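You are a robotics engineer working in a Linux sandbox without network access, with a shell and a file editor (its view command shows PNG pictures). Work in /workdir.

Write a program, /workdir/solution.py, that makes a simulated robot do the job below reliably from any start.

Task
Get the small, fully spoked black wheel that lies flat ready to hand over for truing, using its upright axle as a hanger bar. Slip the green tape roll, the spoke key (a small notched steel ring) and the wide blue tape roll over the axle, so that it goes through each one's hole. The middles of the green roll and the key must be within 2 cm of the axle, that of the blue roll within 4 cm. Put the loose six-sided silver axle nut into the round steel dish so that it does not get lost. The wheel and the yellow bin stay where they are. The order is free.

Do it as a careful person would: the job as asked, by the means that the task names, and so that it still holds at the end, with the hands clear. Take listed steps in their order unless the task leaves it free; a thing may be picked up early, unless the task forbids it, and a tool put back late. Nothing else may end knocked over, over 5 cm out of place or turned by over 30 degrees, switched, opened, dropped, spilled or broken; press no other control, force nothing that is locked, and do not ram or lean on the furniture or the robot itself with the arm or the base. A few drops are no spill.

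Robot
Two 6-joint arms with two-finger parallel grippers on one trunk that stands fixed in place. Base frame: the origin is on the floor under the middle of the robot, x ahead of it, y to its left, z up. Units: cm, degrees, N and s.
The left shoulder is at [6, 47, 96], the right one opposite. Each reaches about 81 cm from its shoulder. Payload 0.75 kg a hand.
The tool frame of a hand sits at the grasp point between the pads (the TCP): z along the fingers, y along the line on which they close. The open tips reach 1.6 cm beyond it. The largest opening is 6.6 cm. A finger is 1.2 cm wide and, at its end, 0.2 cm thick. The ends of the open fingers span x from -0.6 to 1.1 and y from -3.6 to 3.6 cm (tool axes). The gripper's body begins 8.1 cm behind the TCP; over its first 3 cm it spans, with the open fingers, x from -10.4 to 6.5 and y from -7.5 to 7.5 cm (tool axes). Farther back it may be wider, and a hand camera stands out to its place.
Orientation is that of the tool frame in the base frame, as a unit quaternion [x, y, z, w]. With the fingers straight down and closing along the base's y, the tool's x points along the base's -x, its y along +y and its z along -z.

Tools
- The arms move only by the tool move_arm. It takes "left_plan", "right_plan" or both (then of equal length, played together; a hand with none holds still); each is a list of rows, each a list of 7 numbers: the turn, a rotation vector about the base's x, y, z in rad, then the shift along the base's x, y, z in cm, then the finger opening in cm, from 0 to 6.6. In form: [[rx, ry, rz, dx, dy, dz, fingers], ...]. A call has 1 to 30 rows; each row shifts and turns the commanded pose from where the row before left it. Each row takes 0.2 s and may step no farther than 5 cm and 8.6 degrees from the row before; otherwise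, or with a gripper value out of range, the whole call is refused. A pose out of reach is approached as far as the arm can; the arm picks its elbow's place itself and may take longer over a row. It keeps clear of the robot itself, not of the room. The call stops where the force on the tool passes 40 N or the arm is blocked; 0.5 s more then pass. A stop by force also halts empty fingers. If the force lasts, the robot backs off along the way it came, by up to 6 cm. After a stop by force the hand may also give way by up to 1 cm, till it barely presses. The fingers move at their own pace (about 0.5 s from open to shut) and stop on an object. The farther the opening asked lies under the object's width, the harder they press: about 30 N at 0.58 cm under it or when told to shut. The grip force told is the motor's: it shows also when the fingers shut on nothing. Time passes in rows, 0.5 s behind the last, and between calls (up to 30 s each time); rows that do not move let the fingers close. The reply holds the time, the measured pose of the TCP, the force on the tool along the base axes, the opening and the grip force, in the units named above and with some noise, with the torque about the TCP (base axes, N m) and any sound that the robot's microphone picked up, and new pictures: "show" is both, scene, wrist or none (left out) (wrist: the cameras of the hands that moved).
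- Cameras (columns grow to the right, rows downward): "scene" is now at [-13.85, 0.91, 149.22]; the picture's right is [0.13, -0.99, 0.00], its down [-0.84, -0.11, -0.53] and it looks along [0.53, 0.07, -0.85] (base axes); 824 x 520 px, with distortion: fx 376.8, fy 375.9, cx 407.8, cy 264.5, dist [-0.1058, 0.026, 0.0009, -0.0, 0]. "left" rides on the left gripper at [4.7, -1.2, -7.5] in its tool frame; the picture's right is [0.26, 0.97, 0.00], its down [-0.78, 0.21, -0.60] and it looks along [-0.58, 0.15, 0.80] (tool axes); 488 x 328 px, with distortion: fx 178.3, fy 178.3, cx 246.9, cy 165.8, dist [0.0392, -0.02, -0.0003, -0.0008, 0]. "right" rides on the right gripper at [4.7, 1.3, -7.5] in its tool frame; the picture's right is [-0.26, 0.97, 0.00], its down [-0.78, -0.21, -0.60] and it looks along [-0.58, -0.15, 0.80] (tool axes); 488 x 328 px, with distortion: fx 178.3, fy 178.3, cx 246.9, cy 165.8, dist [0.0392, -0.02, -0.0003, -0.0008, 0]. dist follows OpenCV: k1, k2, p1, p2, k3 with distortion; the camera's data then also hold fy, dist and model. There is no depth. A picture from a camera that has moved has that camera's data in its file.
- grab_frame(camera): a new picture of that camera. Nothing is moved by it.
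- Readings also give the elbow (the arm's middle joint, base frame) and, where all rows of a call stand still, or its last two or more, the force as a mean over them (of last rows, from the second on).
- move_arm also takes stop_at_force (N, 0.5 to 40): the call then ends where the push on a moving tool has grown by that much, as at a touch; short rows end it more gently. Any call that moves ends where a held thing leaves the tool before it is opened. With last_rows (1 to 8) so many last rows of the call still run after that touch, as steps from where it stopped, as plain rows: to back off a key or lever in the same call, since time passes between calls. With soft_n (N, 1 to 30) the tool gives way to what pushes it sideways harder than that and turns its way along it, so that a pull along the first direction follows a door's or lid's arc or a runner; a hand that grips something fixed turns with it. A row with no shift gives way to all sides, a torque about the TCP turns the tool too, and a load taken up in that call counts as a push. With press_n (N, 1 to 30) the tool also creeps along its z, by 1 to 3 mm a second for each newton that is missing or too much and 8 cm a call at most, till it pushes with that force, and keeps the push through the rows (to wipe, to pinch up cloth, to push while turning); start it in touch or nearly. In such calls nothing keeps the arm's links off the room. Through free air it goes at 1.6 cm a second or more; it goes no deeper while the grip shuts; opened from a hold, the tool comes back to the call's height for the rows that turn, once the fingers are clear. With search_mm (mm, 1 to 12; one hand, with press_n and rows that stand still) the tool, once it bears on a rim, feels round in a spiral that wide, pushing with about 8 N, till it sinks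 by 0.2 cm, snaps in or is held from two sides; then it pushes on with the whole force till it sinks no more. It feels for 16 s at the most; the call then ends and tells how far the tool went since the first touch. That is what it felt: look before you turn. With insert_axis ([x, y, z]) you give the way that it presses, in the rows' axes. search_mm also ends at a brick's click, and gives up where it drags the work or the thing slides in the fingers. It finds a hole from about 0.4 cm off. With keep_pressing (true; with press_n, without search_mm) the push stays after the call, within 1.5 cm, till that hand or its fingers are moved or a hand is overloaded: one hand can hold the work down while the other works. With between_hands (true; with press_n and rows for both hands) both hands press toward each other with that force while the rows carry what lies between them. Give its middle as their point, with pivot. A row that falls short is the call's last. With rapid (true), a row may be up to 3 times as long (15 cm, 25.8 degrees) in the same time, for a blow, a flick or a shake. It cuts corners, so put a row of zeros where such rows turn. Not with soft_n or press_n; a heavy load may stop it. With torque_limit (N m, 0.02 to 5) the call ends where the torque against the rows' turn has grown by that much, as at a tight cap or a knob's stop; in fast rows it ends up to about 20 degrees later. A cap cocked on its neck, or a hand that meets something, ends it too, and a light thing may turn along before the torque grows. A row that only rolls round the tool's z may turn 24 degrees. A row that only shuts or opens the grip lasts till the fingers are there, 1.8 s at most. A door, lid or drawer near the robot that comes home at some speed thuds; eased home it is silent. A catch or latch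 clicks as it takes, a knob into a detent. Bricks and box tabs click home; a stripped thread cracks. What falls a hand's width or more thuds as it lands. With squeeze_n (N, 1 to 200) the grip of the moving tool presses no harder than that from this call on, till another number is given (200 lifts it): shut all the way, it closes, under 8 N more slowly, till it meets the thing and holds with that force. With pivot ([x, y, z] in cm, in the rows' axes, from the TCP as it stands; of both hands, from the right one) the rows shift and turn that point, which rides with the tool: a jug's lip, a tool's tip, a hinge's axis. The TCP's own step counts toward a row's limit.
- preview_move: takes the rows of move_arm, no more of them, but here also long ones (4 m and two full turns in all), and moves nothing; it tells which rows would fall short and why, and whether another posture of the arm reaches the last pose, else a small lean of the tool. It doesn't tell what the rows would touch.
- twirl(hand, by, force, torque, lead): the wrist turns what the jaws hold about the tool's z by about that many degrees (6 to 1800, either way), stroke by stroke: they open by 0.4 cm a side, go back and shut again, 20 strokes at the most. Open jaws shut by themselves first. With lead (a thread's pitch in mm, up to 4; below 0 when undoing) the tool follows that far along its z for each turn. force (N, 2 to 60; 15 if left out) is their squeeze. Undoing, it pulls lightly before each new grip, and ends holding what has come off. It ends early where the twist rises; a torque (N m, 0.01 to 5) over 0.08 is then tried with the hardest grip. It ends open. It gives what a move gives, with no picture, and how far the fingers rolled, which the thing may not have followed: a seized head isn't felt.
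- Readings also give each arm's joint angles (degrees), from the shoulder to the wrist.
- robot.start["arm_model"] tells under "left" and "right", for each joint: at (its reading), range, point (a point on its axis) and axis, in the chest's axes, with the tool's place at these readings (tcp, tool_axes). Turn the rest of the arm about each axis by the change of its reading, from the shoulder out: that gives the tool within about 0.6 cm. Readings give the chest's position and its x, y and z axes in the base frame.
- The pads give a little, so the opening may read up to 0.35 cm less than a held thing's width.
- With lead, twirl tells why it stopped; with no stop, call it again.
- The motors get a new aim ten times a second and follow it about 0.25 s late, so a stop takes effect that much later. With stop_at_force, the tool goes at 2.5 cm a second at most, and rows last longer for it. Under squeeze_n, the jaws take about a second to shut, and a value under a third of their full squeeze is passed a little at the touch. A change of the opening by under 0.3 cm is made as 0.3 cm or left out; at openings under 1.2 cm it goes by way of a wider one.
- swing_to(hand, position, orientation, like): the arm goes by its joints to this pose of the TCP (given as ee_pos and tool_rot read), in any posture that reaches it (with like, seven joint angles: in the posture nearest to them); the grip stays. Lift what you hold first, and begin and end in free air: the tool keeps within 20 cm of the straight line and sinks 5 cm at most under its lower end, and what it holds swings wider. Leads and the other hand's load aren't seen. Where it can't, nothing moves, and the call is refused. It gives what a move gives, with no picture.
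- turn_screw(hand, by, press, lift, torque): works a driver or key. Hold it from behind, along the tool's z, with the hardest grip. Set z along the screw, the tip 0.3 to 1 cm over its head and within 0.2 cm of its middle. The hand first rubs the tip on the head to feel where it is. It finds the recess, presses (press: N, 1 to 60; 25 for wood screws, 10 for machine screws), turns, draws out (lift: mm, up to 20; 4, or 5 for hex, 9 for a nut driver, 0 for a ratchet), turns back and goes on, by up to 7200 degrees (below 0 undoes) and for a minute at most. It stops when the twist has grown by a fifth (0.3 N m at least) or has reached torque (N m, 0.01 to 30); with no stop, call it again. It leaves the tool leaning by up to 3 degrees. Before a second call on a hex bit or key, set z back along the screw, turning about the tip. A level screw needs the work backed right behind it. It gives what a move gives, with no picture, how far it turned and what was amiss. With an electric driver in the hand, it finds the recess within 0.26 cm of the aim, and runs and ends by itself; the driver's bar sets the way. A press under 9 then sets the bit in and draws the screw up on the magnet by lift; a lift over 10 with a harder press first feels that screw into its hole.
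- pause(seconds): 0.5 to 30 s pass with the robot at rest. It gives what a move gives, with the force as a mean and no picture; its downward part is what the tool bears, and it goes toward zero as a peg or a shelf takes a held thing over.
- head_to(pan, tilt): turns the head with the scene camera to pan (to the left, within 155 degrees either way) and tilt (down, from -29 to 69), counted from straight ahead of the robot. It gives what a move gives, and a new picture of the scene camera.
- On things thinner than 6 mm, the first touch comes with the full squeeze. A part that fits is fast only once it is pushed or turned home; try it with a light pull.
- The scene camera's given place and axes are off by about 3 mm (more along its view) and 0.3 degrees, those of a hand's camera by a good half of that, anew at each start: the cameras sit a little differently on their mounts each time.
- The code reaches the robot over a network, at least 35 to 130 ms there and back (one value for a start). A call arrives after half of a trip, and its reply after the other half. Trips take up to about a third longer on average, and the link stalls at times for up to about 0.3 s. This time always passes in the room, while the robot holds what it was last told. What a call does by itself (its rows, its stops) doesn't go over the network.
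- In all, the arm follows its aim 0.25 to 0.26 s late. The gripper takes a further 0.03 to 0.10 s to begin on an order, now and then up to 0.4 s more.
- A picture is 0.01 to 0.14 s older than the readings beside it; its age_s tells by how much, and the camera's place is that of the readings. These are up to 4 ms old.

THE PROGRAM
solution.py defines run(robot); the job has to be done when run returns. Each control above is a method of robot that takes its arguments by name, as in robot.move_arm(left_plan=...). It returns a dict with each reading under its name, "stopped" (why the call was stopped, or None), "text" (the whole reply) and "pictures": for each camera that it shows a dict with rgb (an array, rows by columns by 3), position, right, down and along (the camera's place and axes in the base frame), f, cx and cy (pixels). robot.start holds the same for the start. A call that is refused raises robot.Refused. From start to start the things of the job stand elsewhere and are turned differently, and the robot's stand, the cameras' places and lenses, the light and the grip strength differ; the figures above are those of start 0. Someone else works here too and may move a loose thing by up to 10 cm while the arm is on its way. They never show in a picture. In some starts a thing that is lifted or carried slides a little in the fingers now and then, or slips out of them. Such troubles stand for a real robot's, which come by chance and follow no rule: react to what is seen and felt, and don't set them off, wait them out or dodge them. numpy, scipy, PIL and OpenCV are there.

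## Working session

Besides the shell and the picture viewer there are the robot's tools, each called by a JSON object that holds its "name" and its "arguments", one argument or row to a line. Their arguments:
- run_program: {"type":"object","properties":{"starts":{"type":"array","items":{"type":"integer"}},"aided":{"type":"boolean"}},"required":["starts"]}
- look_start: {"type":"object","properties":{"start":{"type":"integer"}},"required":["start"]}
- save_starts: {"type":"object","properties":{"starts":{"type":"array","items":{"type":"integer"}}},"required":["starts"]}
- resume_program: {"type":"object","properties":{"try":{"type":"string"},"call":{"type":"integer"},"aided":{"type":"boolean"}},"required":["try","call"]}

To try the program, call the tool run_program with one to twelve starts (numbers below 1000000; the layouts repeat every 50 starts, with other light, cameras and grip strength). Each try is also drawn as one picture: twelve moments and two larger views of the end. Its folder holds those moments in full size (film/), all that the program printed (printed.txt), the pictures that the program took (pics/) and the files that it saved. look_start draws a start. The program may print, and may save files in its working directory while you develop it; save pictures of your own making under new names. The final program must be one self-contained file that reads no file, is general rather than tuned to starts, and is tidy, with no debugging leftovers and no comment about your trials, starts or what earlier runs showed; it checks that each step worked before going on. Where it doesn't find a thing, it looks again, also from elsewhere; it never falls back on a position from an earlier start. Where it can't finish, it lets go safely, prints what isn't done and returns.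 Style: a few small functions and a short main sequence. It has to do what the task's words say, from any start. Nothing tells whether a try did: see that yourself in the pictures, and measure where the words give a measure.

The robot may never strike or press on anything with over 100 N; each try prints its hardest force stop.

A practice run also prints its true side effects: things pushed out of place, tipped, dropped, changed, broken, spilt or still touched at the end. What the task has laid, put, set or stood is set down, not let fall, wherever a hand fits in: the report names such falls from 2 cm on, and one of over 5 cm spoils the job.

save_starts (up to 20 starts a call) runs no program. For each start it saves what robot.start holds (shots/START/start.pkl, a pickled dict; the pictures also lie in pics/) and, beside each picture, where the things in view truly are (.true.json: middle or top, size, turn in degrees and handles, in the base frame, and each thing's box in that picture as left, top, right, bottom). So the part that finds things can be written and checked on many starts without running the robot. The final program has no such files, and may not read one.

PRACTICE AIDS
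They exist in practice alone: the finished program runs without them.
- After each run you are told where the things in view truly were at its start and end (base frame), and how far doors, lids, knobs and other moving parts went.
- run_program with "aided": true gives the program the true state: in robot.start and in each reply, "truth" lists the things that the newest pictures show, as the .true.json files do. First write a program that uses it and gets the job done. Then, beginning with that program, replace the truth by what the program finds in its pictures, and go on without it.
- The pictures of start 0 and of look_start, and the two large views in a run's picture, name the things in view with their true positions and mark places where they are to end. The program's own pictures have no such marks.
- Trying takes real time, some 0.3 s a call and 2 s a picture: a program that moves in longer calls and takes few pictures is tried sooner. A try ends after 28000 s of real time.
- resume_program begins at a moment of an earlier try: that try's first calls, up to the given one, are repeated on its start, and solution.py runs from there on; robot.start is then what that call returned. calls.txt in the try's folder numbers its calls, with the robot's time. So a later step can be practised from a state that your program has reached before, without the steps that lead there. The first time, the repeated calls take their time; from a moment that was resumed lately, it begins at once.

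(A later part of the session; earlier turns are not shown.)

```bash
cd /workdir; cat src/10_arm.py src/20_view.py
```

```text
"""Hang the tape rolls and the spoke key on the wheel's axle and put the axle nut into the dish.

The head camera finds the wheel and maps the speckle of the concrete ledge. Each hand matches its own pictures to that
map and to the wheel's rim, and so learns where it truly is. The right hand does the rings, the left hand the nut.
Lengths are in cm and angles in degrees; a pose is a pair of the TCP and the tool's axes.
"""
from collections import namedtuple
from functools import partial
from itertools import product

import cv2
import numpy as np
from scipy.optimize import least_squares
from scipy.signal import fftconvolve
from scipy.spatial.transform import Rotation as Rot

LEDGE, WHEEL_Z, AXLE_TOP, HIGH, RIM = 78.0, 92.8, 99.9, 104.5, 20.95
FAST, SLOW = 3.0, 0.7
TIP = np.array([0.0, 0.0, 1.58])
OPEN = 6.6
UP = np.array([0.0, 0.0, 1.0])
SIDE = {"right": 1, "left": -1}
JOINT_LOW, JOINT_HIGH = np.array([[-170, -100, 20, -170, -100, -168], [170, 68, 172, 170, 123, 168]])
RIM_EDGE, AXLE_RADIUS, DISH_FLOOR = 19.62, 0.45, 79.35
TOOL_FRAME = np.zeros(3), np.eye(3)
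# The finger on the tool's +y side when shut: its corners, and three edges of its tip as the hand camera sees it.
FINGER_CORNERS = np.array([[-0.1, 0, 1.6], [1.0, 0, 1.6], [-0.1, 0.3, 1.6], [1.0, 0.3, 1.6],
                           [-2.7, 0.7, -5.3], [2.0, 0.7, -5.0], [-2.7, 2.7, -5.3], [2.2, 2.7, -4.6],
                           [-2.0, 0.7, -7.0], [2.0, 0.7, -7.0], [-2.0, 3.1, -7.0], [2.0, 3.1, -7.0]])
FINGER_EDGES = np.array([[[0.1, 0, 1.564], [0.75, 0, 1.56]], [[-0.85, 0.172, -0.2], [-0.323, 0.026, 1.25]],
                         [[0.753, 0.409, 1.4], [1.081, 0.976, -0.1]]])
UPPER_ARM, ARM_KINK, FOREARM, HAND = 30.59, 11.23, 30.0, 20.0


class Trouble(Exception):
    """A step did not work and has to be begun again."""


def turn(axis, degrees):
    c, s = np.cos(np.radians(degrees)), np.sin(np.radians(degrees))
    i, j = (axis + 1) % 3, (axis + 2) % 3
    m = np.eye(3)
    m[i, i], m[i, j], m[j, i], m[j, j] = c, -s, s, c
    return m


def slanted(heading, slant):
    """Tool axes for fingers that point along a heading, slanted from straight down, camera on top."""
    return turn(2, heading) @ turn(1, 180 - slant) @ turn(2, 180)


def level(heading):
    return turn(2, heading)[:, 0]


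def apart(a, b):
    return np.linalg.norm((a - b)[:2])


def shoulder(side):
    return np.array([6.0, -47.0 * side, 96.0])


def forward(side, q):
    """TCP and tool axes for six joint angles."""
    waist = turn(2, side * q[0])
    fore = waist @ turn(1, q[1] + q[2] - 90)
    axes = fore @ turn(0, side * q[3]) @ turn(1, q[4]) @ turn(0, side * q[5]) @ turn(1, 90)
    elbow = shoulder(side) + UPPER_ARM * (waist @ turn(1, q[1] + ARM_KINK))[:, 2]
    return elbow + FOREARM * fore[:, 0] + HAND * axes[:, 2], axes


def inverse(side, tcp, axes, like=None):
    """Joint angles for a pose (elbow up, wrist bent down or nearest to `like`), or None out of reach."""
    wrist = tcp - HAND * axes[:, 2] - shoulder(side)
    span = np.linalg.norm(wrist)
    if not 5 < span < UPPER_ARM + FOREARM - 0.1:
        return None
    waist = np.degrees(np.arctan2(wrist[1], wrist[0]))
    rise = np.degrees(np.arcsin(wrist[2] / span))
    above, below = (np.degrees(np.arccos((a * a + span * span - b * b) / (2 * a * span)))
                    for a, b in ((UPPER_ARM, FOREARM), (FOREARM, UPPER_ARM)))
    lift = 90 - rise - above - ARM_KINK
    m = (turn(2, waist) @ turn(1, below - rise)).T @ axes @ turn(1, -90)
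    a, b, c = np.degrees([np.arctan2(m[1, 0], -m[2, 0]), np.arccos(np.clip(m[0, 0], -1, 1)),
                          np.arctan2(m[0, 1], m[0, 2])])
    ways = [np.array([side * waist, lift, 90 - lift - rise + below, side * (a + flip), bend, side * (c + flip)])
            for flip, bend in ((0, b), (180, -b))]
    ways = [(q + 180) % 360 - 180 for q in ways]
    return ways[0] if like is None else min(ways, key=lambda q: np.abs(q - like).sum())


def between(a, b, share):
    spin = Rot.from_matrix(b[1] @ a[1].T).as_rotvec()
    return a[0] + share * (b[0] - a[0]), Rot.from_rotvec(share * spin).as_matrix() @ a[1]


def steps(a, b, cm, degrees):
    """Poses along the straight way from pose a to pose b."""
    angle = np.degrees(Rot.from_matrix(b[1] @ a[1].T).magnitude())
    n = int(max(1, np.ceil(np.linalg.norm(b[0] - a[0]) / cm), np.ceil(angle / degrees)))
    return [between(a, b, (i + 1) / n) for i in range(n)]


class Arm:
    """One arm. Its poses are true ones: the joint readings plus the errors that the pictures show."""

    def __init__(self, robot, hand):
        self.robot, self.hand, self.side = robot, hand, SIDE[hand]
        self.error = np.zeros(6)
        self.lag = np.zeros((2, 6))
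        self.way = np.ones(6)
        self.opening = OPEN
        self.read(robot.start)
        self.command = self.reading

    def read(self, reply):
        self.reply = reply
        self.reading = (np.array(reply[self.hand + "_ee_pos"]),
                        Rot.from_quat(reply[self.hand + "_tool_rot"]).as_matrix())
        rounded = np.delete(reply[self.hand + "_joint angles"], 2)
        exact = inverse(self.side, *self.reading, like=rounded)
        self.q = rounded if exact is None else exact
        self.width = reply[self.hand + "_width"]

    def pose(self):
        return forward(self.side, self.q + self.error[:6])

    def trail(self, q, way):
        """How far each joint stays behind its command while it turns this way."""
        tcp, axes = forward(self.side, q)
        reach = np.linalg.norm((tcp - 0.7 * HAND * axes[:, 2] - shoulder(self.side))[:2])
        rising = np.array([-0.12, 0.2, -0.05, -0.35, -0.25, -0.15]) + self.lag[0]
        falling = np.array([0.13, 0.35 + 0.043 * reach, 0.75, -0.05, 0.12, 0.12]) + self.lag[1]
        return np.where(way > 0, rising, falling)

    def play(self, commands, rest, **options):
        rows, last = [], self.command
        for command in commands:
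            for pose in steps(last, command, 4.9, 8.4):
                rows.append([*Rot.from_matrix(pose[1] @ last[1].T).as_rotvec(), *(pose[0] - last[0]), self.opening])
                last = pose
        rows = np.array(rows + [[0, 0, 0, 0, 0, 0, self.opening]] * rest, float).tolist()
        self.command = last
        for i in range(0, len(rows), 30):
            self.read(self.robot.move_arm(**{self.hand + "_plan": rows[i:i + 30]}, **options))
            if self.reply["stopped"]:
                self.command = self.reading
                raise Trouble(f"{self.hand} arm stopped: {self.reply['stopped']}")
            if "out of reach" in self.reply["text"]:
                self.command = forward(self.side, self.q - self.trail(self.q, self.way))
                raise Trouble(f"the {self.hand} arm fell short")

    def follow(self, goal, pace, rest=1):
        """Go to a pose in a straight line at `pace` cm a row, commanding each joint ahead by its friction."""
        q, commands = self.q, []
        for pose in steps(self.pose(), goal, pace, 2 * pace):
            wanted = inverse(self.side, *pose, like=q + self.error[:6])
            if wanted is None:
                raise Trouble(f"the {self.hand} arm cannot reach {pose[0].round()}")
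            step = np.clip(wanted - self.error[:6], JOINT_LOW, JOINT_HIGH) - q
            q, self.way = q + step, np.where(np.abs(step) > 0.03, np.sign(step), self.way)
            commands.append(forward(self.side, q - self.trail(q, self.way)))
        self.play(commands, rest)
        self.lag[(self.way < 0).astype(int), range(6)] += np.clip(self.q - q, -0.5, 0.5) * [.2, .4, .2, .15, .15, .15]

    def settle(self, goal, within, pace=0.5):
        for _ in range(4):
            if np.abs(self.pose()[0] - goal[0]).max() > within:
                self.follow(goal, pace)

    def grip(self, opening):
        self.opening = opening
        self.play([], 4)

    def swing(self, tcp, axes):
        q = inverse(self.side, tcp, axes) - self.error[:6]
        self.command = forward(self.side, q)
        self.read(self.robot.swing_to(hand=self.hand, position=self.command[0].tolist(),
                                      orientation=Rot.from_matrix(self.command[1]).as_quat().tolist(),
                                      like=np.insert(q, 2, 0).tolist()))


# ---------------------------------------------------------------- pictures

class View:
    """A picture together with its camera's place."""

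    def __init__(self, picture):
        self.rgb = np.asarray(picture["rgb"], np.float32)
        self.position = np.array(picture["position"], float)
        self.axes = np.array([picture["right"], picture["down"], picture["along"]], float)
        self.lens = np.array([[picture["f"], 0, picture["cx"]],
                              [0, picture.get("fy", picture["f"]), picture["cy"]], [0, 0, 1.0]])
        self.dist = np.array(picture.get("dist", np.zeros(5)), float)
        self.free = np.ones(self.rgb.shape[:2], np.float32)

    def ride_on(self, reading):
        """Tie a hand camera to its tool frame."""
        self.mount = reading[1].T @ (self.position - reading[0]), self.axes @ reading[1]

    def put(self, pose, shift):
        """Place a hand camera for this pose of its tool and this shift on its mount."""
        self.position, self.axes = pose[0] + pose[1] @ (self.mount[0] + shift), self.mount[1] @ pose[1].T
        return self

    def hide(self, corners):
        hidden = cv2.fillConvexPoly(0 * self.free, cv2.convexHull(self.pixels(corners, np.inf).astype(np.int32)), 1)
        self.free *= 1 - cv2.dilate(hidden, disc(2))

    def pixels(self, points, field=3.0):
        c = (points - self.position) @ self.axes.T
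        x, y = (c[..., i] / np.maximum(c[..., 2], 1e-3) for i in (0, 1))
        rr = np.minimum(x * x + y * y, 3.0)
        k1, k2, p1, p2, k3 = self.dist
        bend = 1 + rr * (k1 + rr * (k2 + rr * k3))
        bent = np.stack([x * bend + 2 * p1 * x * y + p2 * (rr + 2 * x * x),
                         y * bend + 2 * p2 * x * y + p1 * (rr + 2 * y * y)], -1)
        return np.where(rr[..., None] < field, bent * np.diag(self.lens)[:2] + self.lens[:2, 2], -50.0)

    def on_plane(self, pixels, z):
        rays = cv2.undistortPoints(np.reshape(pixels, (-1, 1, 2)).astype(float), self.lens, self.dist)[:, 0]
        rays = np.c_[rays, np.ones(len(rays))] @ self.axes
        return self.position + rays * (z - self.position[2]) / rays[:, 2:]

    def sample(self, points):
        """Colours at a two-dimensional array of points, and whether they are in sight."""
        at = self.pixels(points).astype(np.float32)
        return (cv2.remap(self.rgb, at, None, cv2.INTER_CUBIC, borderMode=cv2.BORDER_REPLICATE).clip(1, 255),
                cv2.remap(self.free, at, None, cv2.INTER_LINEAR) > 0.99)

    def off_axle(self, points, wheel):
        """How far from the axle the line of sight to each point passes the wheel's plane."""
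        share = (WHEEL_Z - points[..., 2:]) / (self.position[2] - points[..., 2:])
        passing = np.linalg.norm((points + share * (self.position - points) - wheel)[..., :2], axis=-1)
        return np.where(self.position[2] > WHEEL_Z - 2, passing, 99.0)


def grid(middle, half_x, half_y, cell):
    x, y = np.meshgrid(np.arange(-round(half_x / cell), round(half_x / cell) + 1) * cell,
                       np.arange(-round(half_y / cell), round(half_y / cell) + 1) * cell, indexing="ij")
    return np.stack([x, y, 0 * x], -1) + middle


def blur(image, sigma, weight=None):
    if weight is None:
        return cv2.GaussianBlur(image.astype(np.float32), (0, 0), sigma)
    return blur(image * weight, sigma) / (blur(weight, sigma) + 1e-4)


def shade(rgb):
    return np.log(rgb.mean(-1) + 8)


def tint(rgb):
    """Red, green and blue against their mean, free of brightness."""
    logs = np.log(rgb + 12)
    return logs - logs.mean(-1, keepdims=True)


def disc(radius):
    return cv2.getStructuringElement(cv2.MORPH_ELLIPSE, (2 * radius + 1, 2 * radius + 1))


def summit(three):
    """Where the top lies between three samples, counted from the middle one."""
    a, b, c = three
    return np.clip(0.5 * (a - c) / np.minimum(a - 2 * b + c, -1e-6), -0.5, 0.5)


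def refine(misfit, start, guess, spread):
    """Weigh measurements against a guess with the covariance `spread`. Outliers count little."""
    root = np.linalg.inv(np.linalg.cholesky(spread))
    fit = least_squares(lambda x: np.r_[np.arcsinh(misfit(x + guess)), root @ x], start - guess, method="lm",
                        max_nfev=40 * len(guess))
    return guess + fit.x, np.linalg.inv(fit.jac.T @ fit.jac)


def rises(image, free, ends, slack):
    """For strokes in pixels: the way to their left, offsets along it, and how the image rises there."""
    across = (ends[:, 1] - ends[:, 0])[:, ::-1] * [1, -1]
    across /= np.linalg.norm(across, axis=1, keepdims=True) + 1e-9
    offsets = np.arange(-slack, slack + 0.1, 0.25)
    lines = (ends.mean(1)[:, None] + offsets[:, None] * across[:, None]).astype(np.float32)
    behind, ahead = (cv2.remap(image, lines + np.float32(d * across[:, None]), None, cv2.INTER_CUBIC) for d in (-0.8, 0.8))
    seen = cv2.remap(cv2.erode(free, disc(1), borderValue=0), lines, None, cv2.INTER_LINEAR) > 0.99
    return across, offsets, (ahead - behind) * seen


def likeliest(image, free, outline, guess, spread):
    """Of many random parameters round the guess, those that put the outline on most edges."""
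    ends, root = outline(guess), np.linalg.cholesky(spread)
    across, offsets, rise = rises(image, free, ends, 30)
    votes = cv2.GaussianBlur(rise.clip(-0.05, 0.2).astype(np.float32), (25, 1), 4)
    slopes = np.array([((outline(guess + 0.1 * way) - ends).mean(1) * across).sum(1) / 0.1 for way in root.T])
    draws = np.random.default_rng(0).normal(size=(6000, len(guess))) * np.linspace(0, 2.5, 6000)[:, None]
    columns = np.clip(4 * draws @ slopes + len(offsets) / 2, 0, len(offsets) - 1).astype(int)
    return guess + root @ draws[votes[np.arange(len(ends)), columns].sum(1).argmax()]


def fit_outline(image, free, outline, guess, spread, noise=0.5):
    """Fit parameters so that `outline`, short strokes in pixels, runs where the image rises to their left.

    Gives the parameters, their covariance and the number of strokes that lie on such an edge."""
    x, fitted, hits = likeliest(image, free, outline, guess, spread), spread, 0
    for slack in (4, 2.5, 2):
        ends = outline(x)
        across, offsets, rise = rises(image, free, ends, slack)
        best = rise[:, 1:-1].argmax(1) + 1
        three = rise[np.arange(len(ends)), best + np.array([[-1], [0], [1]])]
        good = (three[1] > 0.08) & (three[1] >= three.max(0)) & (three.min(0) > 0)
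        if good.sum() < 10:
            return guess, spread, 0
        found = (ends.mean(1) * across).sum(1) + offsets[best] + 0.25 * summit(three)

        def misfit(x):
            return ((outline(x).mean(1) * across).sum(1) - found)[good] / noise
        x, fitted = refine(misfit, x, guess, spread)
        hits = int((np.abs(misfit(x)) < 1.5).sum())
    return x, fitted, hits


def circle(radius, strokes):
    """Strokes round a level circle; seen from above, the inside is to their left."""
    angles = np.linspace(0, 2 * np.pi, strokes, endpoint=False)[:, None] + [-0.01, 0.01]
    return radius * np.stack([np.cos(angles), np.sin(angles), 0 * angles], -1)


def tilted(points, normal):
    """Level points, leant so that they lie across this normal."""
    axis = np.cross(UP, normal)
    return points @ Rot.from_rotvec(axis / np.sinc(np.arccos(np.clip(normal[2], -1, 1)) / np.pi)).as_matrix().T


class Ledge:
    """The speckle of the concrete as the head camera sees it: a map that hand pictures are matched to."""

    CELL = 0.15

    def __init__(self, view, wheel):
        points = grid([wheel[0], wheel[1], LEDGE], 24, 90, self.CELL)
        rgb, seen = view.sample(points)
        seen &= view.off_axle(points, wheel) > RIM + 2.5
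        middle = slice(len(points) // 2 - 40, len(points) // 2 + 40)
        colour = np.median(rgb[middle][seen[middle]], 0)
        alike = (np.abs(tint(rgb) - tint(colour)).max(-1) < 0.06) & (shade(rgb) > shade(colour) - 0.35)
        rows = np.flatnonzero((alike & seen).sum(1) > 0.45 * seen.sum(1))
        rows = max(np.split(rows, np.flatnonzero(np.diff(rows) > 3) + 1), key=len)
        self.front, self.back = points[rows[[0, -1]], 0, 0]
        self.eye, self.wheel, self.points = view.position, wheel, points
        self.inside = (points[..., 0] > self.front + 0.5) & (points[..., 0] < self.back - 0.5)
        self.speckle, self.known = self.speckle_of(view, points, self.inside)

    def corrected(self, points, error):
        """Where points of the map truly lie, if the head camera is shifted and turned by `error`."""
        eye = self.eye + error[:3]
        rays = (points - self.eye) @ Rot.from_rotvec(error[3:], degrees=True).as_matrix().T
        return eye + rays * (points[..., 2:] - eye[2]) / rays[..., 2:]

    def speckle_of(self, view, points, inside):
        rgb, seen = view.sample(points)
        seen &= inside & (view.off_axle(points, self.wheel) > RIM + 2.5)
        if seen.sum() < 500:
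            return np.zeros((2,) + seen.shape, np.float32)
        light, colours = shade(rgb), tint(blur(rgb, 1.5))
        seen &= np.abs(colours - np.median(colours[seen], 0)).max(-1) < 0.07
        filled = cv2.morphologyEx(blur(light, 1), cv2.MORPH_CLOSE, disc(3))
        steep = cv2.morphologyEx(filled, cv2.MORPH_GRADIENT, disc(2)) > 0.16
        seen &= ~steep & (np.abs(filled - np.median(filled[seen] if seen.any() else 0)) < 0.5)
        known = cv2.morphologyEx(cv2.erode(seen.astype(np.float32), disc(2)), cv2.MORPH_OPEN, disc(5))
        return np.clip(blur(light, 1.2, known) - blur(light, 5, known), -0.12, 0.04) * known, known

    def matches(self, view, error, slack):
        """Pixels of a hand picture and the points of the map that they show, if up to `slack` cm off."""
        half, reach = 20, int(slack / self.CELL)
        near = np.flatnonzero(np.abs(self.points[0, :, 1] - view.position[1]) < 36)
        part = np.s_[:, near[0]:near[-1] + 1]
        points = self.points[part]
        speckle, known = self.speckle_of(view, self.corrected(points, error), self.inside[part])
        theirs, sure = (np.pad(a[part], reach) for a in (self.speckle, self.known))
        spots, scores, pairs = [], [], []
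        for i, j in product(range(half, len(points) - half, half), range(half, len(near) - half, half)):
            own = np.s_[i - half:i + half + 1, j - half:j + half + 1]
            wide = np.s_[i - half:i + half + 1 + 2 * reach, j - half:j + half + 1 + 2 * reach]
            if known[own].mean() > 0.3:
                both, a, b, area = (cv2.matchTemplate(u[wide], v[own], cv2.TM_CCORR) for u, v in (
                    (theirs, speckle), (theirs ** 2, known), (sure, speckle ** 2), (sure, known)))
                spots.append(points[own][known[own] > 0].mean(0))
                scores.append(both / np.sqrt(np.abs(a * b) + 1e-4) * (area > 400))
        if spots:
            votes = blur(sum(cv2.dilate(s, disc(3)).clip(0) ** 4 for s in scores), 2)
            window = np.hypot(*(np.indices(votes.shape).T - np.unravel_index(votes.argmax(), votes.shape)).T) < 8
        for spot, score in zip(spots, scores):
            i, j = np.unravel_index((score * window).argmax(), score.shape)
            if score[i, j] > 0.45 and 0 < min(i, j) and max(i, j) < 2 * reach:
                shift = np.array([i + summit(score[i - 1:i + 2, j]), j + summit(score[i, j - 1:j + 2])]) - reach
                pairs.append((spot, spot + np.r_[shift * self.CELL, 0]))
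        pairs = np.reshape(pairs, (-1, 2, 3))
        return view.pixels(self.corrected(pairs[:, 0], error)), pairs[:, 1]
```

```bash
cd /workdir; cat src/30_find.py src/40_hand.py
```

```text
# ---------------------------------------------------------------- finding things

def round_about(image, cell, inner, outer, waves=0):
    """At each cell, the mean of the image over a ring round it, or the size of so many waves on that ring."""
    n = int(outer / cell) + 1
    x, y = np.mgrid[-n:n + 1, -n:n + 1] * cell
    r = np.hypot(x, y)
    weight = np.clip((r - inner) / cell + 0.5 + (inner == 0), 0, 1) * np.clip((outer - r) / cell + 0.5, 0, 1)
    if waves == 0:
        return fftconvolve(image, weight / weight.sum(), "same")
    return fftconvolve(image, weight / weight.sum() * np.exp(-1j * waves * np.arctan2(y, x)), "same")


def roll_score(rgb, seen, cell, thing, channel):
    """A ring of the tape's colour, with none of it in the hole."""
    colours = tint(rgb)
    colours -= np.median(colours[seen > 0], 0).clip(-0.15, 0.15)
    strength = colours[..., channel] - np.maximum(colours[..., 0], colours[..., 3 - channel])
    coloured = np.clip(strength / 0.08 - 1, 0, 1) * seen
    core = thing.hole + 0.35
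    tape, hole, beyond = (round_about(coloured, cell, a, b) / np.maximum(round_about(seen, cell, a, b), 0.6)
                          for a, b in ((core, thing.radius), (0, core), (thing.radius, thing.radius + 1)))
    return tape - 1.5 * hole - 0.3 * beyond


def key_score(rgb, seen, cell, thing):
    """Eight dark notches, evenly spread."""
    light = shade(rgb)
    dark = cv2.morphologyEx(light, cv2.MORPH_BLACKHAT, disc(round(0.35 / cell))) * seen
    dark = np.sqrt(dark + 0.01) - 0.1
    waves = {n: np.abs(round_about(dark, cell, 1.4, 1.95, n)) for n in (0, 3, 5, 6, 8)}
    return 2 * (waves[8] - (waves[3] + waves[5] + waves[6]) / 3) / (waves[0] + 0.05)


def nut_score(rgb, seen, cell, thing):
    """A small black hole with metal all round it."""
    light = shade(rgb)
    about = np.min([np.roll(light, np.round(0.52 / cell * level(a)[:2]).astype(int), (0, 1))
                    for a in range(0, 360, 30)], 0)
    return (about - round_about(light, cell, 0, 0.22)) * cv2.erode(seen, disc(round(0.6 / cell)), borderValue=0)


def dish_score(rgb, seen, cell, thing):
    """An edge that runs along a circle of the dish's size."""
    light, seen = blur(shade(rgb), 1.0), cv2.erode(seen, disc(2))
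    slope = cv2.Sobel(light, cv2.CV_32F, 0, 1) + 1j * cv2.Sobel(light, cv2.CV_32F, 1, 0)
    ways, rim = slope ** 2 / (np.abs(slope) ** 2 + 0.3 ** 2), (cell, thing.radius - 2 * cell, thing.radius)
    return 2 * round_about(ways * seen, *rim, 2).real / np.maximum(round_about(seen, *rim), 0.5)


# `sure` is the least score of a find. A grip has the fingers' opening, how far their tips lie above the thing's
# underside, ahead of its middle and to its side, how far they come from behind and from above, and their lean.
Thing = namedtuple("Thing", "name radius hole height cell score sure grip")
Grip = namedtuple("Grip", "opening width above ahead aside back lift lean", defaults=[0])
BLUE = Thing("blue tape roll", 5.6, 3.78, 2.5, 0.15, partial(roll_score, channel=2), 0.5,
             Grip(4.0, 1.9, 0.3, 1.1, 4.6, 0, 3.3))
GREEN = Thing("green tape roll", 3.1, 1.69, 1.9, 0.1, partial(roll_score, channel=1), 0.5,
              Grip(OPEN, 6.1, 0.15, 0.2, 0, 4, 0.35))
KEY = Thing("spoke key", 2.1, 1.05, 0.9, 0.08, key_score, 0.72, Grip(5.8, 4.1, 0.1, 0.2, 0, 0, 0.35))
NUT = Thing("axle nut", 0.95, 0.35, 0.9, 0.07, nut_score, 0.65, Grip(3.4, 1.4, 0.15, 0.2, 0, 0, 0.3))
DISH = Thing("steel dish", 7.5, 5.3, 4.2, 0.15, dish_score, 0.9, Grip(4.0, 0.5, 2.4, 0.8, 6.35, 0, 2.6, 26))


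def spot(view, thing, middle, half_x, half_y):
    """The best place for the middle of the thing's top in a level field round `middle`, and its score."""
    rim = round((thing.radius + 1) / thing.cell)
    points = grid(middle, half_x + rim * thing.cell, half_y + rim * thing.cell, thing.cell)
    rgb, seen = view.sample(points)
    if seen.sum() < 50:
        return np.array(middle), 0.0
    score = thing.score(rgb, seen.astype(np.float32), thing.cell, thing)
    field = score[rim:-rim, rim:-rim]
    i, j = np.array(np.unravel_index(field.argmax(), field.shape)) + rim
    return points[i, j] + thing.cell * np.array([summit(score[i - 1:i + 2, j]), summit(score[i, j - 1:j + 2]), 0]), score[i, j]


def fit_core(view, thing, top, normal, doubt):
    """The middle of a roll's top and its normal, from the edge of its cardboard core, or None."""
    strokes = tilted(circle(thing.hole + 0.355, 60), normal)

    def outline(x):
        return view.pixels(x[:3] + strokes @ Rot.from_rotvec([*x[3:], 0]).as_matrix().T)
    x, _, hits = fit_outline(np.log(view.rgb[..., 0] + 12), view.free, outline, np.r_[top, 0, 0],
                             np.diag(np.square(doubt)))
    return (x[:3], Rot.from_rotvec([*x[3:], 0]).apply(normal)) if hits > 24 else None


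def find_wheel(view):
    """The middle of the rim that lies over the yellow bin, from the head camera, or None."""
    points = grid([45, 0, WHEEL_Z], 45, 55, 0.3)
    rgb, seen = view.sample(points)
    colours = tint(rgb)
    yellow = (colours[..., 1] - colours[..., 2] > 0.45) & (colours[..., 0] - colours[..., 1] < 0.3) & seen
    dark = cv2.morphologyEx(shade(rgb), cv2.MORPH_BLACKHAT, disc(8)).clip(0, 1) * seen
    score = round_about(dark, 0.3, RIM - 1.6, RIM) * round_about(yellow, 0.3, 0, 9).clip(0, 0.25)
    guess = points[np.unravel_index(score.argmax(), score.shape)]
    strokes = circle(RIM, 120)[:, ::-1]
    strokes[..., 2] = np.where((strokes @ ((view.position - guess) * [1, 1, 0]) > RIM ** 2), -1.5, 1.5)
    wheel, _, hits = fit_outline(shade(view.rgb), view.free, lambda x: view.pixels(x + strokes), guess,
                                 np.diag([0.5, 0.5, 1e-4]), 0.8)
    return wheel if score.max() > 0.1 and hits > 45 else None


# ---------------------------------------------------------------- an arm that sees

class Hand(Arm):
    """An arm with its camera. Each picture improves what is known of their errors.

    `error` holds those of the six joints, the head camera's shift and turn, and the wheel's x and y."""

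    DOUBT = np.r_[[2.5] * 6, [0.35] * 3, [0.3] * 3, [0.15] * 2]
    DRIFT = np.r_[[0.04] * 6, [0.0] * 6, [0.05] * 2]

    def __init__(self, robot, hand, things):
        super().__init__(robot, hand)
        self.error, self.spread = np.zeros(14), np.diag(self.DOUBT ** 2)
        self.shift, self.shift_spread = np.zeros(3), np.eye(3) * 0.2 ** 2
        self.ledge, self.matched, self.sees_rim = None, 0, False
        self.places, self.brought = dict.fromkeys(things), set()
        self.held, self.dish_home, self.stations, self.looked_at = None, None, 0, self.q

    def wheel(self, error=None):
        error = self.error if error is None else error
        return self.ledge.corrected(self.ledge.wheel, error[6:12]) + np.r_[error[12:], 0]

    def holds(self):
        return abs(self.width - self.held.thing.grip.width) < 0.65

    def placed(self, view, error):
        return view.put(forward(self.side, self.q + error[:6]), self.shift)

    def look(self):
        """Take a picture and learn from it."""
        self.play([], 1, show="wrist")
        before = self.error[6:12]
        view = self.study(self.reply["pictures"][self.hand])
        for thing, place in self.places.items():
            if place is not None:
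                self.places[thing] = self.ledge.corrected(place, self.error[6:12] - before)
        return view

    def survey(self):
        """Take a picture and note the loose things that it shows on the ledge. Gives those things."""
        view = self.look()
        things = set(self.places) - {self.held and self.held.thing}
        if apart(view.position, self.wheel()) < RIM + 2:
            things.discard(DISH)
        return {thing for thing in things if self.find(view, thing)}

    def find(self, view, thing):
        """Note the thing's place if the picture shows it. Where it is expected, a fainter sight will do."""
        front, back, place = self.ledge.front, self.ledge.back, self.places[thing]
        middle = [(front + back) / 2, self.wheel()[1] - 43 * self.side, LEDGE + thing.height]
        top, score = spot(view, thing, middle, (back - front) / 2 - 0.3, 36)
        if score < thing.sure * (0.8 if place is not None and apart(top, place) < 1 else 1):
            return False
        core = thing in (BLUE, GREEN) and fit_core(view, thing, top, UP, [0.5, 0.5, 0.02, 0.002, 0.002])
        self.places[thing] = core[0] if core else top
        return True

    def study(self, picture):
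        view = View(picture)
        view.ride_on(self.reading)
        if self.width > OPEN - 0.05:
            self.fit_fingers(view)
        view.put(TOOL_FRAME, self.shift)
        for side in (-1, 1):
            view.hide((FINGER_CORNERS + [0, self.width / 2, 0]) * [1, side, 1])
        free = view.free.copy()
        if self.held:
            ring = self.held.top + tilted(circle(self.held.thing.radius + 0.2, 16)[:, 0], self.held.normal)
            view.hide(np.r_[ring, ring - self.held.thing.height * self.held.normal])
        self.spread = self.spread + np.diag(self.DRIFT ** 2 + np.r_[0.005 * (self.q - self.looked_at), np.zeros(8)] ** 2)
        self.looked_at = self.q
        self.fit_ledge(view)
        self.sees_rim = self.fit_rim(view)
        view.free = free
        return self.placed(view, self.error)

    def fit_fingers(self, view):
        shares = (np.linspace(0, 1, 8)[:, None] + [-0.05, 0.05])[..., None]
        strokes = np.concatenate([a + shares * (b - a) for a, b in FINGER_EDGES]) + [0, self.width / 2, 0]
        strokes = np.concatenate([strokes, strokes[:, ::-1] * [1, -1, 1]])
        shift, spread, hits = fit_outline(view.rgb.mean(-1) / 100, view.free, lambda x: view.put(TOOL_FRAME, x).pixels(strokes),
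                                          self.shift, self.shift_spread)
        if hits > 36:
            self.shift, self.shift_spread = shift, spread + np.eye(3) * 0.03 ** 2

    def fit_ledge(self, view):
        error, spread = self.error, self.spread
        for slack in (2, 1) if self.matched > 2 else (5, 2, 1, 1):
            pixels, points = self.ledge.matches(self.placed(view, error), error[6:12], slack)
            if len(points) < 5:
                return

            def misfit(e):
                return (self.placed(view, e).on_plane(pixels, LEDGE) - self.ledge.corrected(points, e[6:12]))[:, :2]
            error, spread = refine(lambda e: misfit(e).ravel() / 0.08, error, self.error, self.spread)
        hits = (np.linalg.norm(misfit(error), axis=1) < 0.15).sum()
        if hits >= (5 if self.matched > 2 else 10) and hits > 0.6 * len(points):
            self.error, self.spread, self.matched = error, spread, self.matched + 1

    def fit_rim(self, view):
        """From over the wheel, the rim's black inner edge stands out. Tells whether it was found."""
        eye = self.placed(view, self.error).position - self.wheel()
        if np.linalg.norm(eye[:2]) > 15:
            return False
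        strokes = circle(RIM_EDGE, 160) - UP
        error, spread, hits = fit_outline(shade(view.rgb), view.free, lambda e: self.placed(view, e).pixels(self.wheel(e) + strokes),
                                          self.error, self.spread, 0.7)
        if hits < (18 if self.held else 50):
            return False
        self.error, self.spread = error, spread
        return True
```

```bash
cd /workdir; cat src/50_room.py src/60_job.py
```

```text
# ---------------------------------------------------------------- keeping clear

def lofted(*sections, counts):
    """Points on a body that runs along the tool through rectangles (x0, x1, y0, y1, z)."""
    cuts = [a + t * (np.array(b) - a) for a, b in zip(np.array(sections), sections[1:]) for t in np.linspace(0, 1, counts[2])]
    return np.array([[x, y, c[4], 0] for c in cuts
                     for x in np.linspace(c[0], c[1], counts[0]) for y in np.linspace(c[2], c[3], counts[1])])


FINGER = lofted((-0.05, 0.95, 0, 0.25, 1.6), (-2.65, 2.65, 0.65, 2.7, -5.3), counts=(2, 2, 8))
BODY = np.concatenate([
    lofted((-2, 2.2, -7.5, 7.5, -8.1), (-2, 2, -7.5, 7.5, -10), counts=(2, 9, 2)),
    lofted((4, 6.5, -2.6, 2.6, -7.7), (4, 6.5, -2.6, 2.6, -9.3), counts=(2, 3, 2)),
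    lofted((-7, -3, -2.3, 2.3, -8.4), (-11, -3, -2.3, 2.3, -10.3), (-11.6, -3, -2.3, 2.3, -12), counts=(5, 3, 2)),
    [[0, 0, -z, np.interp(z, [14, 16], [2.3, 3.1])] for z in range(11, 24)]])


def outside(*gaps):
    """The distance from a box, given how far a point lies beyond its faces; negative inside."""
    gaps = np.array(gaps)
    return np.linalg.norm(gaps.clip(0), axis=0) + gaps.max(0).clip(None, 0)


def hull(hand, pose, opening):
    """Balls (x, y, z, radius) that outline the hand; the fingers and what they hold come last."""
    finger = FINGER + [0, opening / 2, 0, 0]
    balls = np.concatenate([BODY, finger, finger * [1, -1, 1, 1]])
    balls[:, :3] = pose[0] + balls[:, :3] @ pose[1].T
    if hand.held:
        rim = pose[0] + pose[1] @ hand.held.top + circle(hand.held.thing.radius, 12)[:, 0]
        balls = np.concatenate([balls, np.c_[rim, np.zeros(12)]])
    return balls


def room(hand, balls, but=None):
    """The least distance of the balls from the wheel, the bin, the ledge, the robot and the loose things."""
    x, y, z, size = np.moveaxis(balls, -1, 0)
    dx, dy = x - hand.wheel()[0], y - hand.wheel()[1]
    r, body = np.hypot(dx, dy), np.arange(x.shape[-1]) < len(BODY)
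    gaps = [outside(np.abs(r - RIM + 0.85) - 0.85, np.abs(z - WHEEL_Z) - 1.5),
            outside(r - 19.3, np.abs(z - WHEEL_Z) - 0.2 - 0.19 * (19.3 - r)),
            outside(r - 3, z - AXLE_TOP),
            outside(np.abs(dx) - 11.9, np.abs(dy) - 7.7, z - 90.6),
            outside(x - 17, z - 83.5),
            outside(np.hypot(x - 6, y - shoulder(hand.side)[1]) - 11, z - 100),
            outside(hand.ledge.back + 1.5 - x, 27 - np.abs(dy), z - 84),
            np.where(body, outside(hand.ledge.front - 0.5 - x, z - LEDGE), 9),
            np.where(body, outside(hand.ledge.front - x, 60 + hand.side * dy, z - LEDGE - 3) + 1, 9)]
    for thing, top in hand.places.items():
        if top is not None and thing != but:
            r = np.hypot(x - top[0], y - top[1])
            gaps.append(outside(r - thing.radius, thing.hole - r, z - top[2]))
    return (np.min(gaps, 0) - size).min()


def raised(pose, by):
    return pose[0] + by * UP, pose[1]


def way_out(hand, pose, grip=None, but=None):
    """Up and back as far as the grip asks, and on to where the hand can rise past the wheel.

    Gives that pose and the least room on the way."""
    opening, back, lift = (grip.opening, grip.back, grip.lift) if grip else (hand.width, 0, 0.0)
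    backward = -pose[1][:, 2] * [1, 1, 0] / np.linalg.norm(pose[1][:2, 2])
    shifts = np.r_[np.linspace(0, lift, 3)[:, None] * UP, lift * UP + np.arange(1, 26)[:, None] * backward]
    balls = hull(hand, pose, opening) + np.c_[shifts, 0 * shifts[:, 0]][:, None]
    beside = np.linalg.norm((balls[..., :3] - hand.wheel())[..., :2], axis=-1) - balls[..., 3]
    free = ((beside > RIM + 1.5) | (balls[..., 2] > WHEEL_Z)).all(1)
    free[:2 + back], free[-1] = False, True
    return (pose[0] + shifts[free.argmax()], pose[1]), room(hand, balls[:free.argmax() + 1], but)


def ease(hand, pose):
    """By how many degrees the joints stay inside their handy ranges; negative if they cannot."""
    q = inverse(hand.side, *pose)
    if q is None:
        return -99.0
    return min((q - [-80, -70, 45, -10, 15, -160]).min(), ([110, 62, 160, 150, 120, 160] - q).min())


def best_way(hand, ways, pose_of, grip, but=None):
    """Of the ways (heading, slant, ...) to a pose, the one that suits the hand best, and the room that it leaves."""
    def worth(way):
        pose = pose_of(way)
        gate, space = way_out(hand, pose, grip, but)
        joints = min(ease(hand, p) for p in (pose, gate, raised(gate, HIGH - gate[0][2])))
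        return (joints >= 0, min(space, 1.2) + 0.3 * min(space, 2.5) + 0.02 * min(joints, 15)
                - 0.002 * abs(hand.side * way[0] - 60) - 0.01 * abs(way[1] - 37), way, space)
    reachable, _, way, space = max(map(worth, ways))
    if not reachable:
        raise Trouble("the place is out of reach")
    return way, space


def travel(hand, goal, opening=None):
    """Go to a pose in free air: out from under the wheel, up as far as needed, across and down."""
    gate, _ = way_out(hand, hand.pose())
    for height in (85, 90, 98, HIGH):
        top = max(height, gate[0][2], goal[0][2])
        start, end = raised(gate, top - gate[0][2]), raised(goal, top - goal[0][2])
        if room(hand, np.array([hull(hand, pose, opening or hand.width) for pose in steps(start, end, 2, 5)])) > 1.3:
            break
    for pose, pace in ((gate, SLOW), (start, FAST), (end, FAST), (goal, FAST)):
        if len(steps(hand.pose(), pose, 0.5, 2)) > 1:
            hand.follow(pose, pace)
        if pose is start and opening:
            hand.opening = opening
    if abs(hand.width - (opening or hand.width)) > 0.3:
        hand.grip(opening)


# ---------------------------------------------------------------- taking and setting down

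# What a hand holds: the middle of its top and its normal in the tool's axes, and the pose and slant it was taken at.
Held = namedtuple("Held", "thing top normal origin slant")
HEADINGS = np.arange(0, 136, 5)
# Where the hand looks from: its place from the wheel's middle (forward, outward), its height, heading and slant.
STATIONS = [(-3, 38, 97, 60, 40), (-3, 11, 105, 75, 42), (-6, 28, 90, 60, 32), (6, 46, 93, 75, 38), (9, 25, 90, 75, 45),
            (-6, 54, 93, 90, 32), (-12, 25, 90, 90, 38), (9, 58, 93, 45, 45), (3, 13, 99, 60, 45), (-3, 22, 99, 90, 32),
            (-9, 58, 93, 60, 32), (-6, 14, 99, 80, 42), (9, 28, 93, 60, 32)]
PARKED = -3, 38, 108, 60, 40


def station(hand, forward_by, outward_by, height, heading, slant):
    return np.r_[hand.wheel()[:2] + [forward_by, -hand.side * outward_by], height], slanted(hand.side * heading, slant)


def search(hand, thing):
    """Look from station after station, never twice alike, till the hand knows its errors and where its things lie."""
    for where in STATIONS:
        missing = {other for other, place in hand.places.items() if place is None} - {hand.held and hand.held.thing}
        if hand.matched and hand.stations > 2 and not missing:
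            return
        tcp, axes = station(hand, *where)
        travel(hand, (tcp + level(137 * hand.stations), axes), None if hand.held else OPEN)
        hand.survey()
        hand.stations += 1
    if not hand.matched or hand.places[thing] is None:
        raise Trouble(f"the {thing.name} is not in sight")


def watch(hand, thing, must_show=True):
    """Look again on the way to a thing, and make sure that it is still there."""
    before = hand.places[thing]
    if thing not in hand.survey() and must_show:
        hand.places[thing] = None
    if hand.places[thing] is None or apart(hand.places[thing], before) > 1.2:
        raise Trouble(f"the {thing.name} is not where it was")


def over_axle(hand, slant):
    """The pose over the axle, at this slant, that is handiest for the arm."""
    poses = (station(hand, 0, 0, 102, heading, slant) for heading in range(40, 80, 5))
    return max(poses, key=partial(ease, hand))


def grasp_pose(hand, thing, way, up=0.0, back=0.0):
    (heading, slant, aside), grip = way, thing.grip
    axes = Rot.from_rotvec(-np.sign(aside) * grip.lean * level(heading), degrees=True).as_matrix() @ slanted(heading, slant)
    tips = hand.places[thing] + (grip.ahead - back) * level(heading) + aside * level(heading + 90)
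    return tips + (grip.above + up - thing.height) * UP - axes @ TIP, axes


def ways_to(hand, thing):
    """The headings, slants and sides that a thing can be taken from. A ring keeps its slant up to the axle."""
    slants = [slant for slant in range(31, 52, 2) if thing not in HUNG or ease(hand, over_axle(hand, slant)) > 8]
    return product(hand.side * HEADINGS, slants + [15, 23] * (thing == NUT), {thing.grip.aside, -thing.grip.aside})


def plan(hand, thing):
    return best_way(hand, ways_to(hand, thing), partial(grasp_pose, hand, thing), thing.grip, thing)


def let_go(hand, opening, lift):
    hand.held = None
    hand.grip(opening)
    hand.follow(raised(hand.pose(), lift), SLOW)


def pick(hand, thing, way):
    """Take a thing off the ledge, correcting the way by a picture at each stage."""
    grip, pose = thing.grip, partial(grasp_pose, hand, thing, way)

    def gate():
        return way_out(hand, pose(), grip, thing)[0]

    if way_out(hand, pose(), grip, thing)[1] < -0.6:
        raise Trouble(f"there is no room for the hand at the {thing.name}")
    travel(hand, raised(gate(), max(86 - gate()[0][2], 3)), OPEN)
    watch(hand, thing, False)
    hand.opening = grip.opening
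    hand.follow(raised(gate(), 1.5), 1.0)
    watch(hand, thing, False)
    hand.follow(gate(), 0.5)
    if apart(gate()[0], pose()[0]) > 4.5:
        hand.follow(pose(grip.lift, 4), SLOW)
    watch(hand, thing)
    if grip.back:
        hand.settle(pose(grip.lift, 3.5), 0.1)
    hand.follow(pose(grip.lift), 0.5)
    watch(hand, thing, thing != DISH)
    hand.follow(pose(), 0.5)
    hand.settle(pose(), 0.15)
    hand.grip(0.0)
    tcp, axes = hand.pose()
    hand.held = Held(thing, axes.T @ (hand.places[thing] - tcp), axes.T @ UP, (tcp, axes), way[1])
    hand.places[thing] = None
    if not hand.holds():
        raise Trouble(f"the fingers missed the {thing.name}")
    hand.follow(raised(hand.pose(), 0.35), 0.3)


def set_down(hand, pose, grip):
    """From above, bring what the hand holds to a pose, let go and rise."""
    for goal, pace in ((way_out(hand, pose, grip)[0], 1.0), (raised(pose, grip.lift), SLOW), (pose, 0.5)):
        hand.follow(goal, pace)
    let_go(hand, grip.opening, grip.lift)


def put_back(hand):
    pose, grip = raised(hand.held.origin, 0.7), hand.held.thing.grip
    travel(hand, raised(way_out(hand, pose, grip)[0], 3))
    set_down(hand, pose, grip)


# ---------------------------------------------------------------- the rings

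# For each ring: the height of its underside when it is let go, of its top at rest, and how far off the axle it may be.
HUNG = {BLUE: (96.7, 98.15, 3.0), GREEN: (98.2, 98.8, 1.4), KEY: (99.0, 99.7, 1.2)}


def measure_hold(hand):
    """Look where the held ring sits in the fingers and where the axle is. If the ring does not show, put it back."""
    view, thing = hand.look(), hand.held.thing
    tcp, axes = hand.pose()
    sunk = [0] if thing == KEY else [0, 0.6, 1.2, 1.8]
    top, score = max((spot(view, thing, tcp + axes @ hand.held.top - by * UP, 2, 2) for by in sunk), key=lambda find: find[1])
    found = (top, UP) if thing == KEY else fit_core(view, thing, top, axes @ hand.held.normal, [0.3, 0.3, 0.3, 0.08, 0.08])
    if score < 0.7 * thing.sure or not found:
        put_back(hand)
        raise Trouble(f"the {thing.name} sat badly in the fingers")
    hand.held = hand.held._replace(top=axes.T @ (found[0] - tcp), normal=axes.T @ found[1])
    return found[0]


def slip_over_axle(hand):
    """Lower the held ring round the axle and let go just over where it comes to rest."""
    thing, axes = hand.held.thing, over_axle(hand, hand.held.slant)[1]

    def pose_at(underside):
        return np.r_[hand.wheel()[:2], underside + thing.height] - axes @ hand.held.top, axes

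    travel(hand, pose_at(AXLE_TOP + 3))
    hand.brought.add(thing)
    for underside in (AXLE_TOP + 1.5, AXLE_TOP + 0.6):
        measure_hold(hand)
        if not hand.sees_rim:
            raise Trouble("the wheel's rim is not in sight")
        hand.follow(pose_at(underside), 0.5)
    hand.settle(pose_at(AXLE_TOP + 0.6), 0.15)
    hand.follow(pose_at(HUNG[thing][0]), 0.3)
    top = measure_hold(hand)
    if apart(top, hand.wheel()) > thing.hole - AXLE_RADIUS or top[2] - thing.height > AXLE_TOP:
        raise Trouble(f"the {thing.name} did not go over the axle")
    let_go(hand, min(OPEN, hand.width + 1.2), 106 - hand.pose()[0][2])


def hangs(hand, ring):
    """Whether a look from above shows the ring round the axle. Only if not is it looked for on the ledge again."""
    _, height, limit = HUNG[ring]
    hand.places.pop(ring, None)
    for slant, shift in ((42, [-2, -1, 4]), (46, [-2, -3, 6])):
        tcp, axes = over_axle(hand, slant)
        travel(hand, (tcp + shift, axes), OPEN)
        top, score = spot(hand.look(), ring, np.r_[hand.wheel()[:2], height], 5, 5)
        if score > 0.8 * ring.sure and apart(top, hand.wheel()) < limit:
            return True
    hand.places[ring] = None
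    return False


def hang(hand, ring):
    """Bring a ring to the axle, unless it was brought before and still hangs there."""
    if not hand.held:
        if ring in hand.brought and hangs(hand, ring):
            return
        search(hand, ring)
        pick(hand, ring, plan(hand, ring)[0])
    slip_over_axle(hand)
    if not hangs(hand, ring):
        raise Trouble(f"the {ring.name} is not seen on the axle")


# ---------------------------------------------------------------- the nut and its dish

def slide_dish(hand, goal):
    """Pinch the dish's wall and slide it over the ledge. Where it stood at first and the hold on it are kept."""
    def tighter_end(way):
        tcp, axes = grasp_pose(hand, DISH, way)
        ends = (tcp, axes), (tcp + (goal - hand.places[DISH]) * [1, 1, 0], axes)
        return min(ends, key=lambda pose: way_out(hand, pose, DISH.grip, DISH)[1])

    way = hand.dish_home[1] if hand.dish_home else best_way(hand, ways_to(hand, DISH), tighter_end, DISH.grip, DISH)[0]
    pick(hand, DISH, way)
    tcp, axes = hand.pose()
    top = tcp + axes @ hand.held.top
    hand.dish_home = hand.dish_home or (top, way)
    hand.follow((tcp + (goal - top) * [1, 1, 0], axes), SLOW)
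    let_go(hand, DISH.grip.opening, DISH.grip.lift)
    search(hand, DISH)


def make_way(hand):
    """Slide the dish away from the nut, no farther than needed, if that gives the hand more room to take the nut."""
    dish, outward = hand.places[DISH], hand.places[DISH][1] - hand.wheel()[1]

    def allowed(shift):
        return (hand.ledge.front + 6 < dish[0] + shift[0] < hand.ledge.back - 4 or not shift[0]) and \
            min(outward, 36) <= outward + shift[1] <= max(outward, 52) and shift @ (dish - hand.places[NUT]) >= 0

    def worth(shift):
        hand.places[DISH] = dish + 0.7 * shift
        space = plan(hand, NUT)[1]
        hand.places[DISH] = dish
        return min(space, 0.55) - 0.005 * np.linalg.norm(shift) - 0.1 * shift.any()

    if plan(hand, NUT)[1] < 0.4:
        shift = max(filter(allowed, np.array(list(product((0, -5, 5), (0, -6, 6, 12, 18, 24), [0])))), key=worth)
        if shift.any():
            slide_dish(hand, dish + shift)


def lower_into_dish(hand):
    """Set the held nut down on the floor of the dish."""
    def pose_of(way):
        heading, slant, ahead = way
        axes = slanted(heading, slant)
        return np.r_[hand.places[DISH][:2], DISH_FLOOR + 0.45] + ahead * level(heading) - axes @ TIP, axes

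    search(hand, DISH)
    grip = NUT.grip._replace(lift=5.5)
    way, _ = best_way(hand, product(hand.side * HEADINGS, (20, 25, 30, 35), (-3, 0, 2)), pose_of, grip)
    travel(hand, raised(way_out(hand, pose_of(way), grip)[0], 4))
    watch(hand, DISH)
    set_down(hand, pose_of(way), grip)
    hand.grip(OPEN)
    watch(hand, DISH)


def in_dish(hand):
    search(hand, NUT)
    search(hand, DISH)
    return apart(hand.places[NUT], hand.places[DISH]) < DISH.radius


def stow(hand, nut):
    if not hand.held:
        if in_dish(hand):
            return
        make_way(hand)
        pick(hand, nut, plan(hand, nut)[0])
    lower_into_dish(hand)
    if not in_dish(hand):
        raise Trouble("the nut is not in the dish")


def bring_back(hand, dish):
    """Return the dish to its place if it had to make way."""
    if hand.dish_home:
        search(hand, dish)
        if apart(hand.places[dish], hand.dish_home[0]) > 2:
            slide_dish(hand, hand.dish_home[0])
        if apart(hand.places[dish], hand.dish_home[0]) > 2:
            raise Trouble("the dish is not back in its place")


# ---------------------------------------------------------------- the job

def set_up(robot):
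    """Clear the head camera's view, map the ledge and bring both hands to their own side of the wheel."""
    hands = Hand(robot, "left", (NUT, DISH)), Hand(robot, "right", HUNG)
    for hand in hands:
        hand.play(steps(hand.command, (np.array([27, -52.0 * hand.side, 114]), turn(1, 180)), 4, 8), 1)
    for pan, tilt in ((0, 48), (8, 42), (-8, 54)):
        view = View(robot.head_to(pan=pan, tilt=tilt)["pictures"]["scene"])
        wheel = find_wheel(view)
        if wheel is not None:
            ledge = Ledge(view, wheel)
            for hand in hands:
                hand.ledge = ledge
                hand.swing(*station(hand, *PARKED))
            return hands
    raise Trouble("the wheel is not in sight")


def withdraw(hand, _):
    travel(hand, station(hand, *PARKED))


def attempt(step, hand, thing=None):
    """Do a step, beginning again after any trouble. Tells whether it worked."""
    for _ in range(8):
        try:
            if hand.held and (hand.held.thing == DISH or not hand.holds()):
                let_go(hand, hand.held.thing.grip.opening, hand.held.thing.grip.lift)
            if hand.held and hand.held.thing != thing:
                put_back(hand)
            step(hand, thing)
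            return True
        except (Trouble, ValueError, hand.robot.Refused) as trouble:
            print(f"again: {trouble}")
    return False


def run(robot):
    try:
        left, right = set_up(robot)
    except (Trouble, robot.Refused) as trouble:
        print(f"NOT DONE: nothing could be begun, as {trouble}")
        return
    for ring in HUNG:
        attempt(hang, right, ring)
    done = {f"the {ring.name} is on the axle": attempt(hang, right, ring) for ring in HUNG}
    done["the right hand is clear"] = attempt(withdraw, right)
    done["the nut is in the dish"] = attempt(stow, left, NUT)
    done["the dish is in its place"] = attempt(bring_back, left, DISH)
    done["the left hand is clear"] = attempt(withdraw, left)
    for what, worked in done.items():
        print("done:" if worked else "NOT DONE:", what)
```

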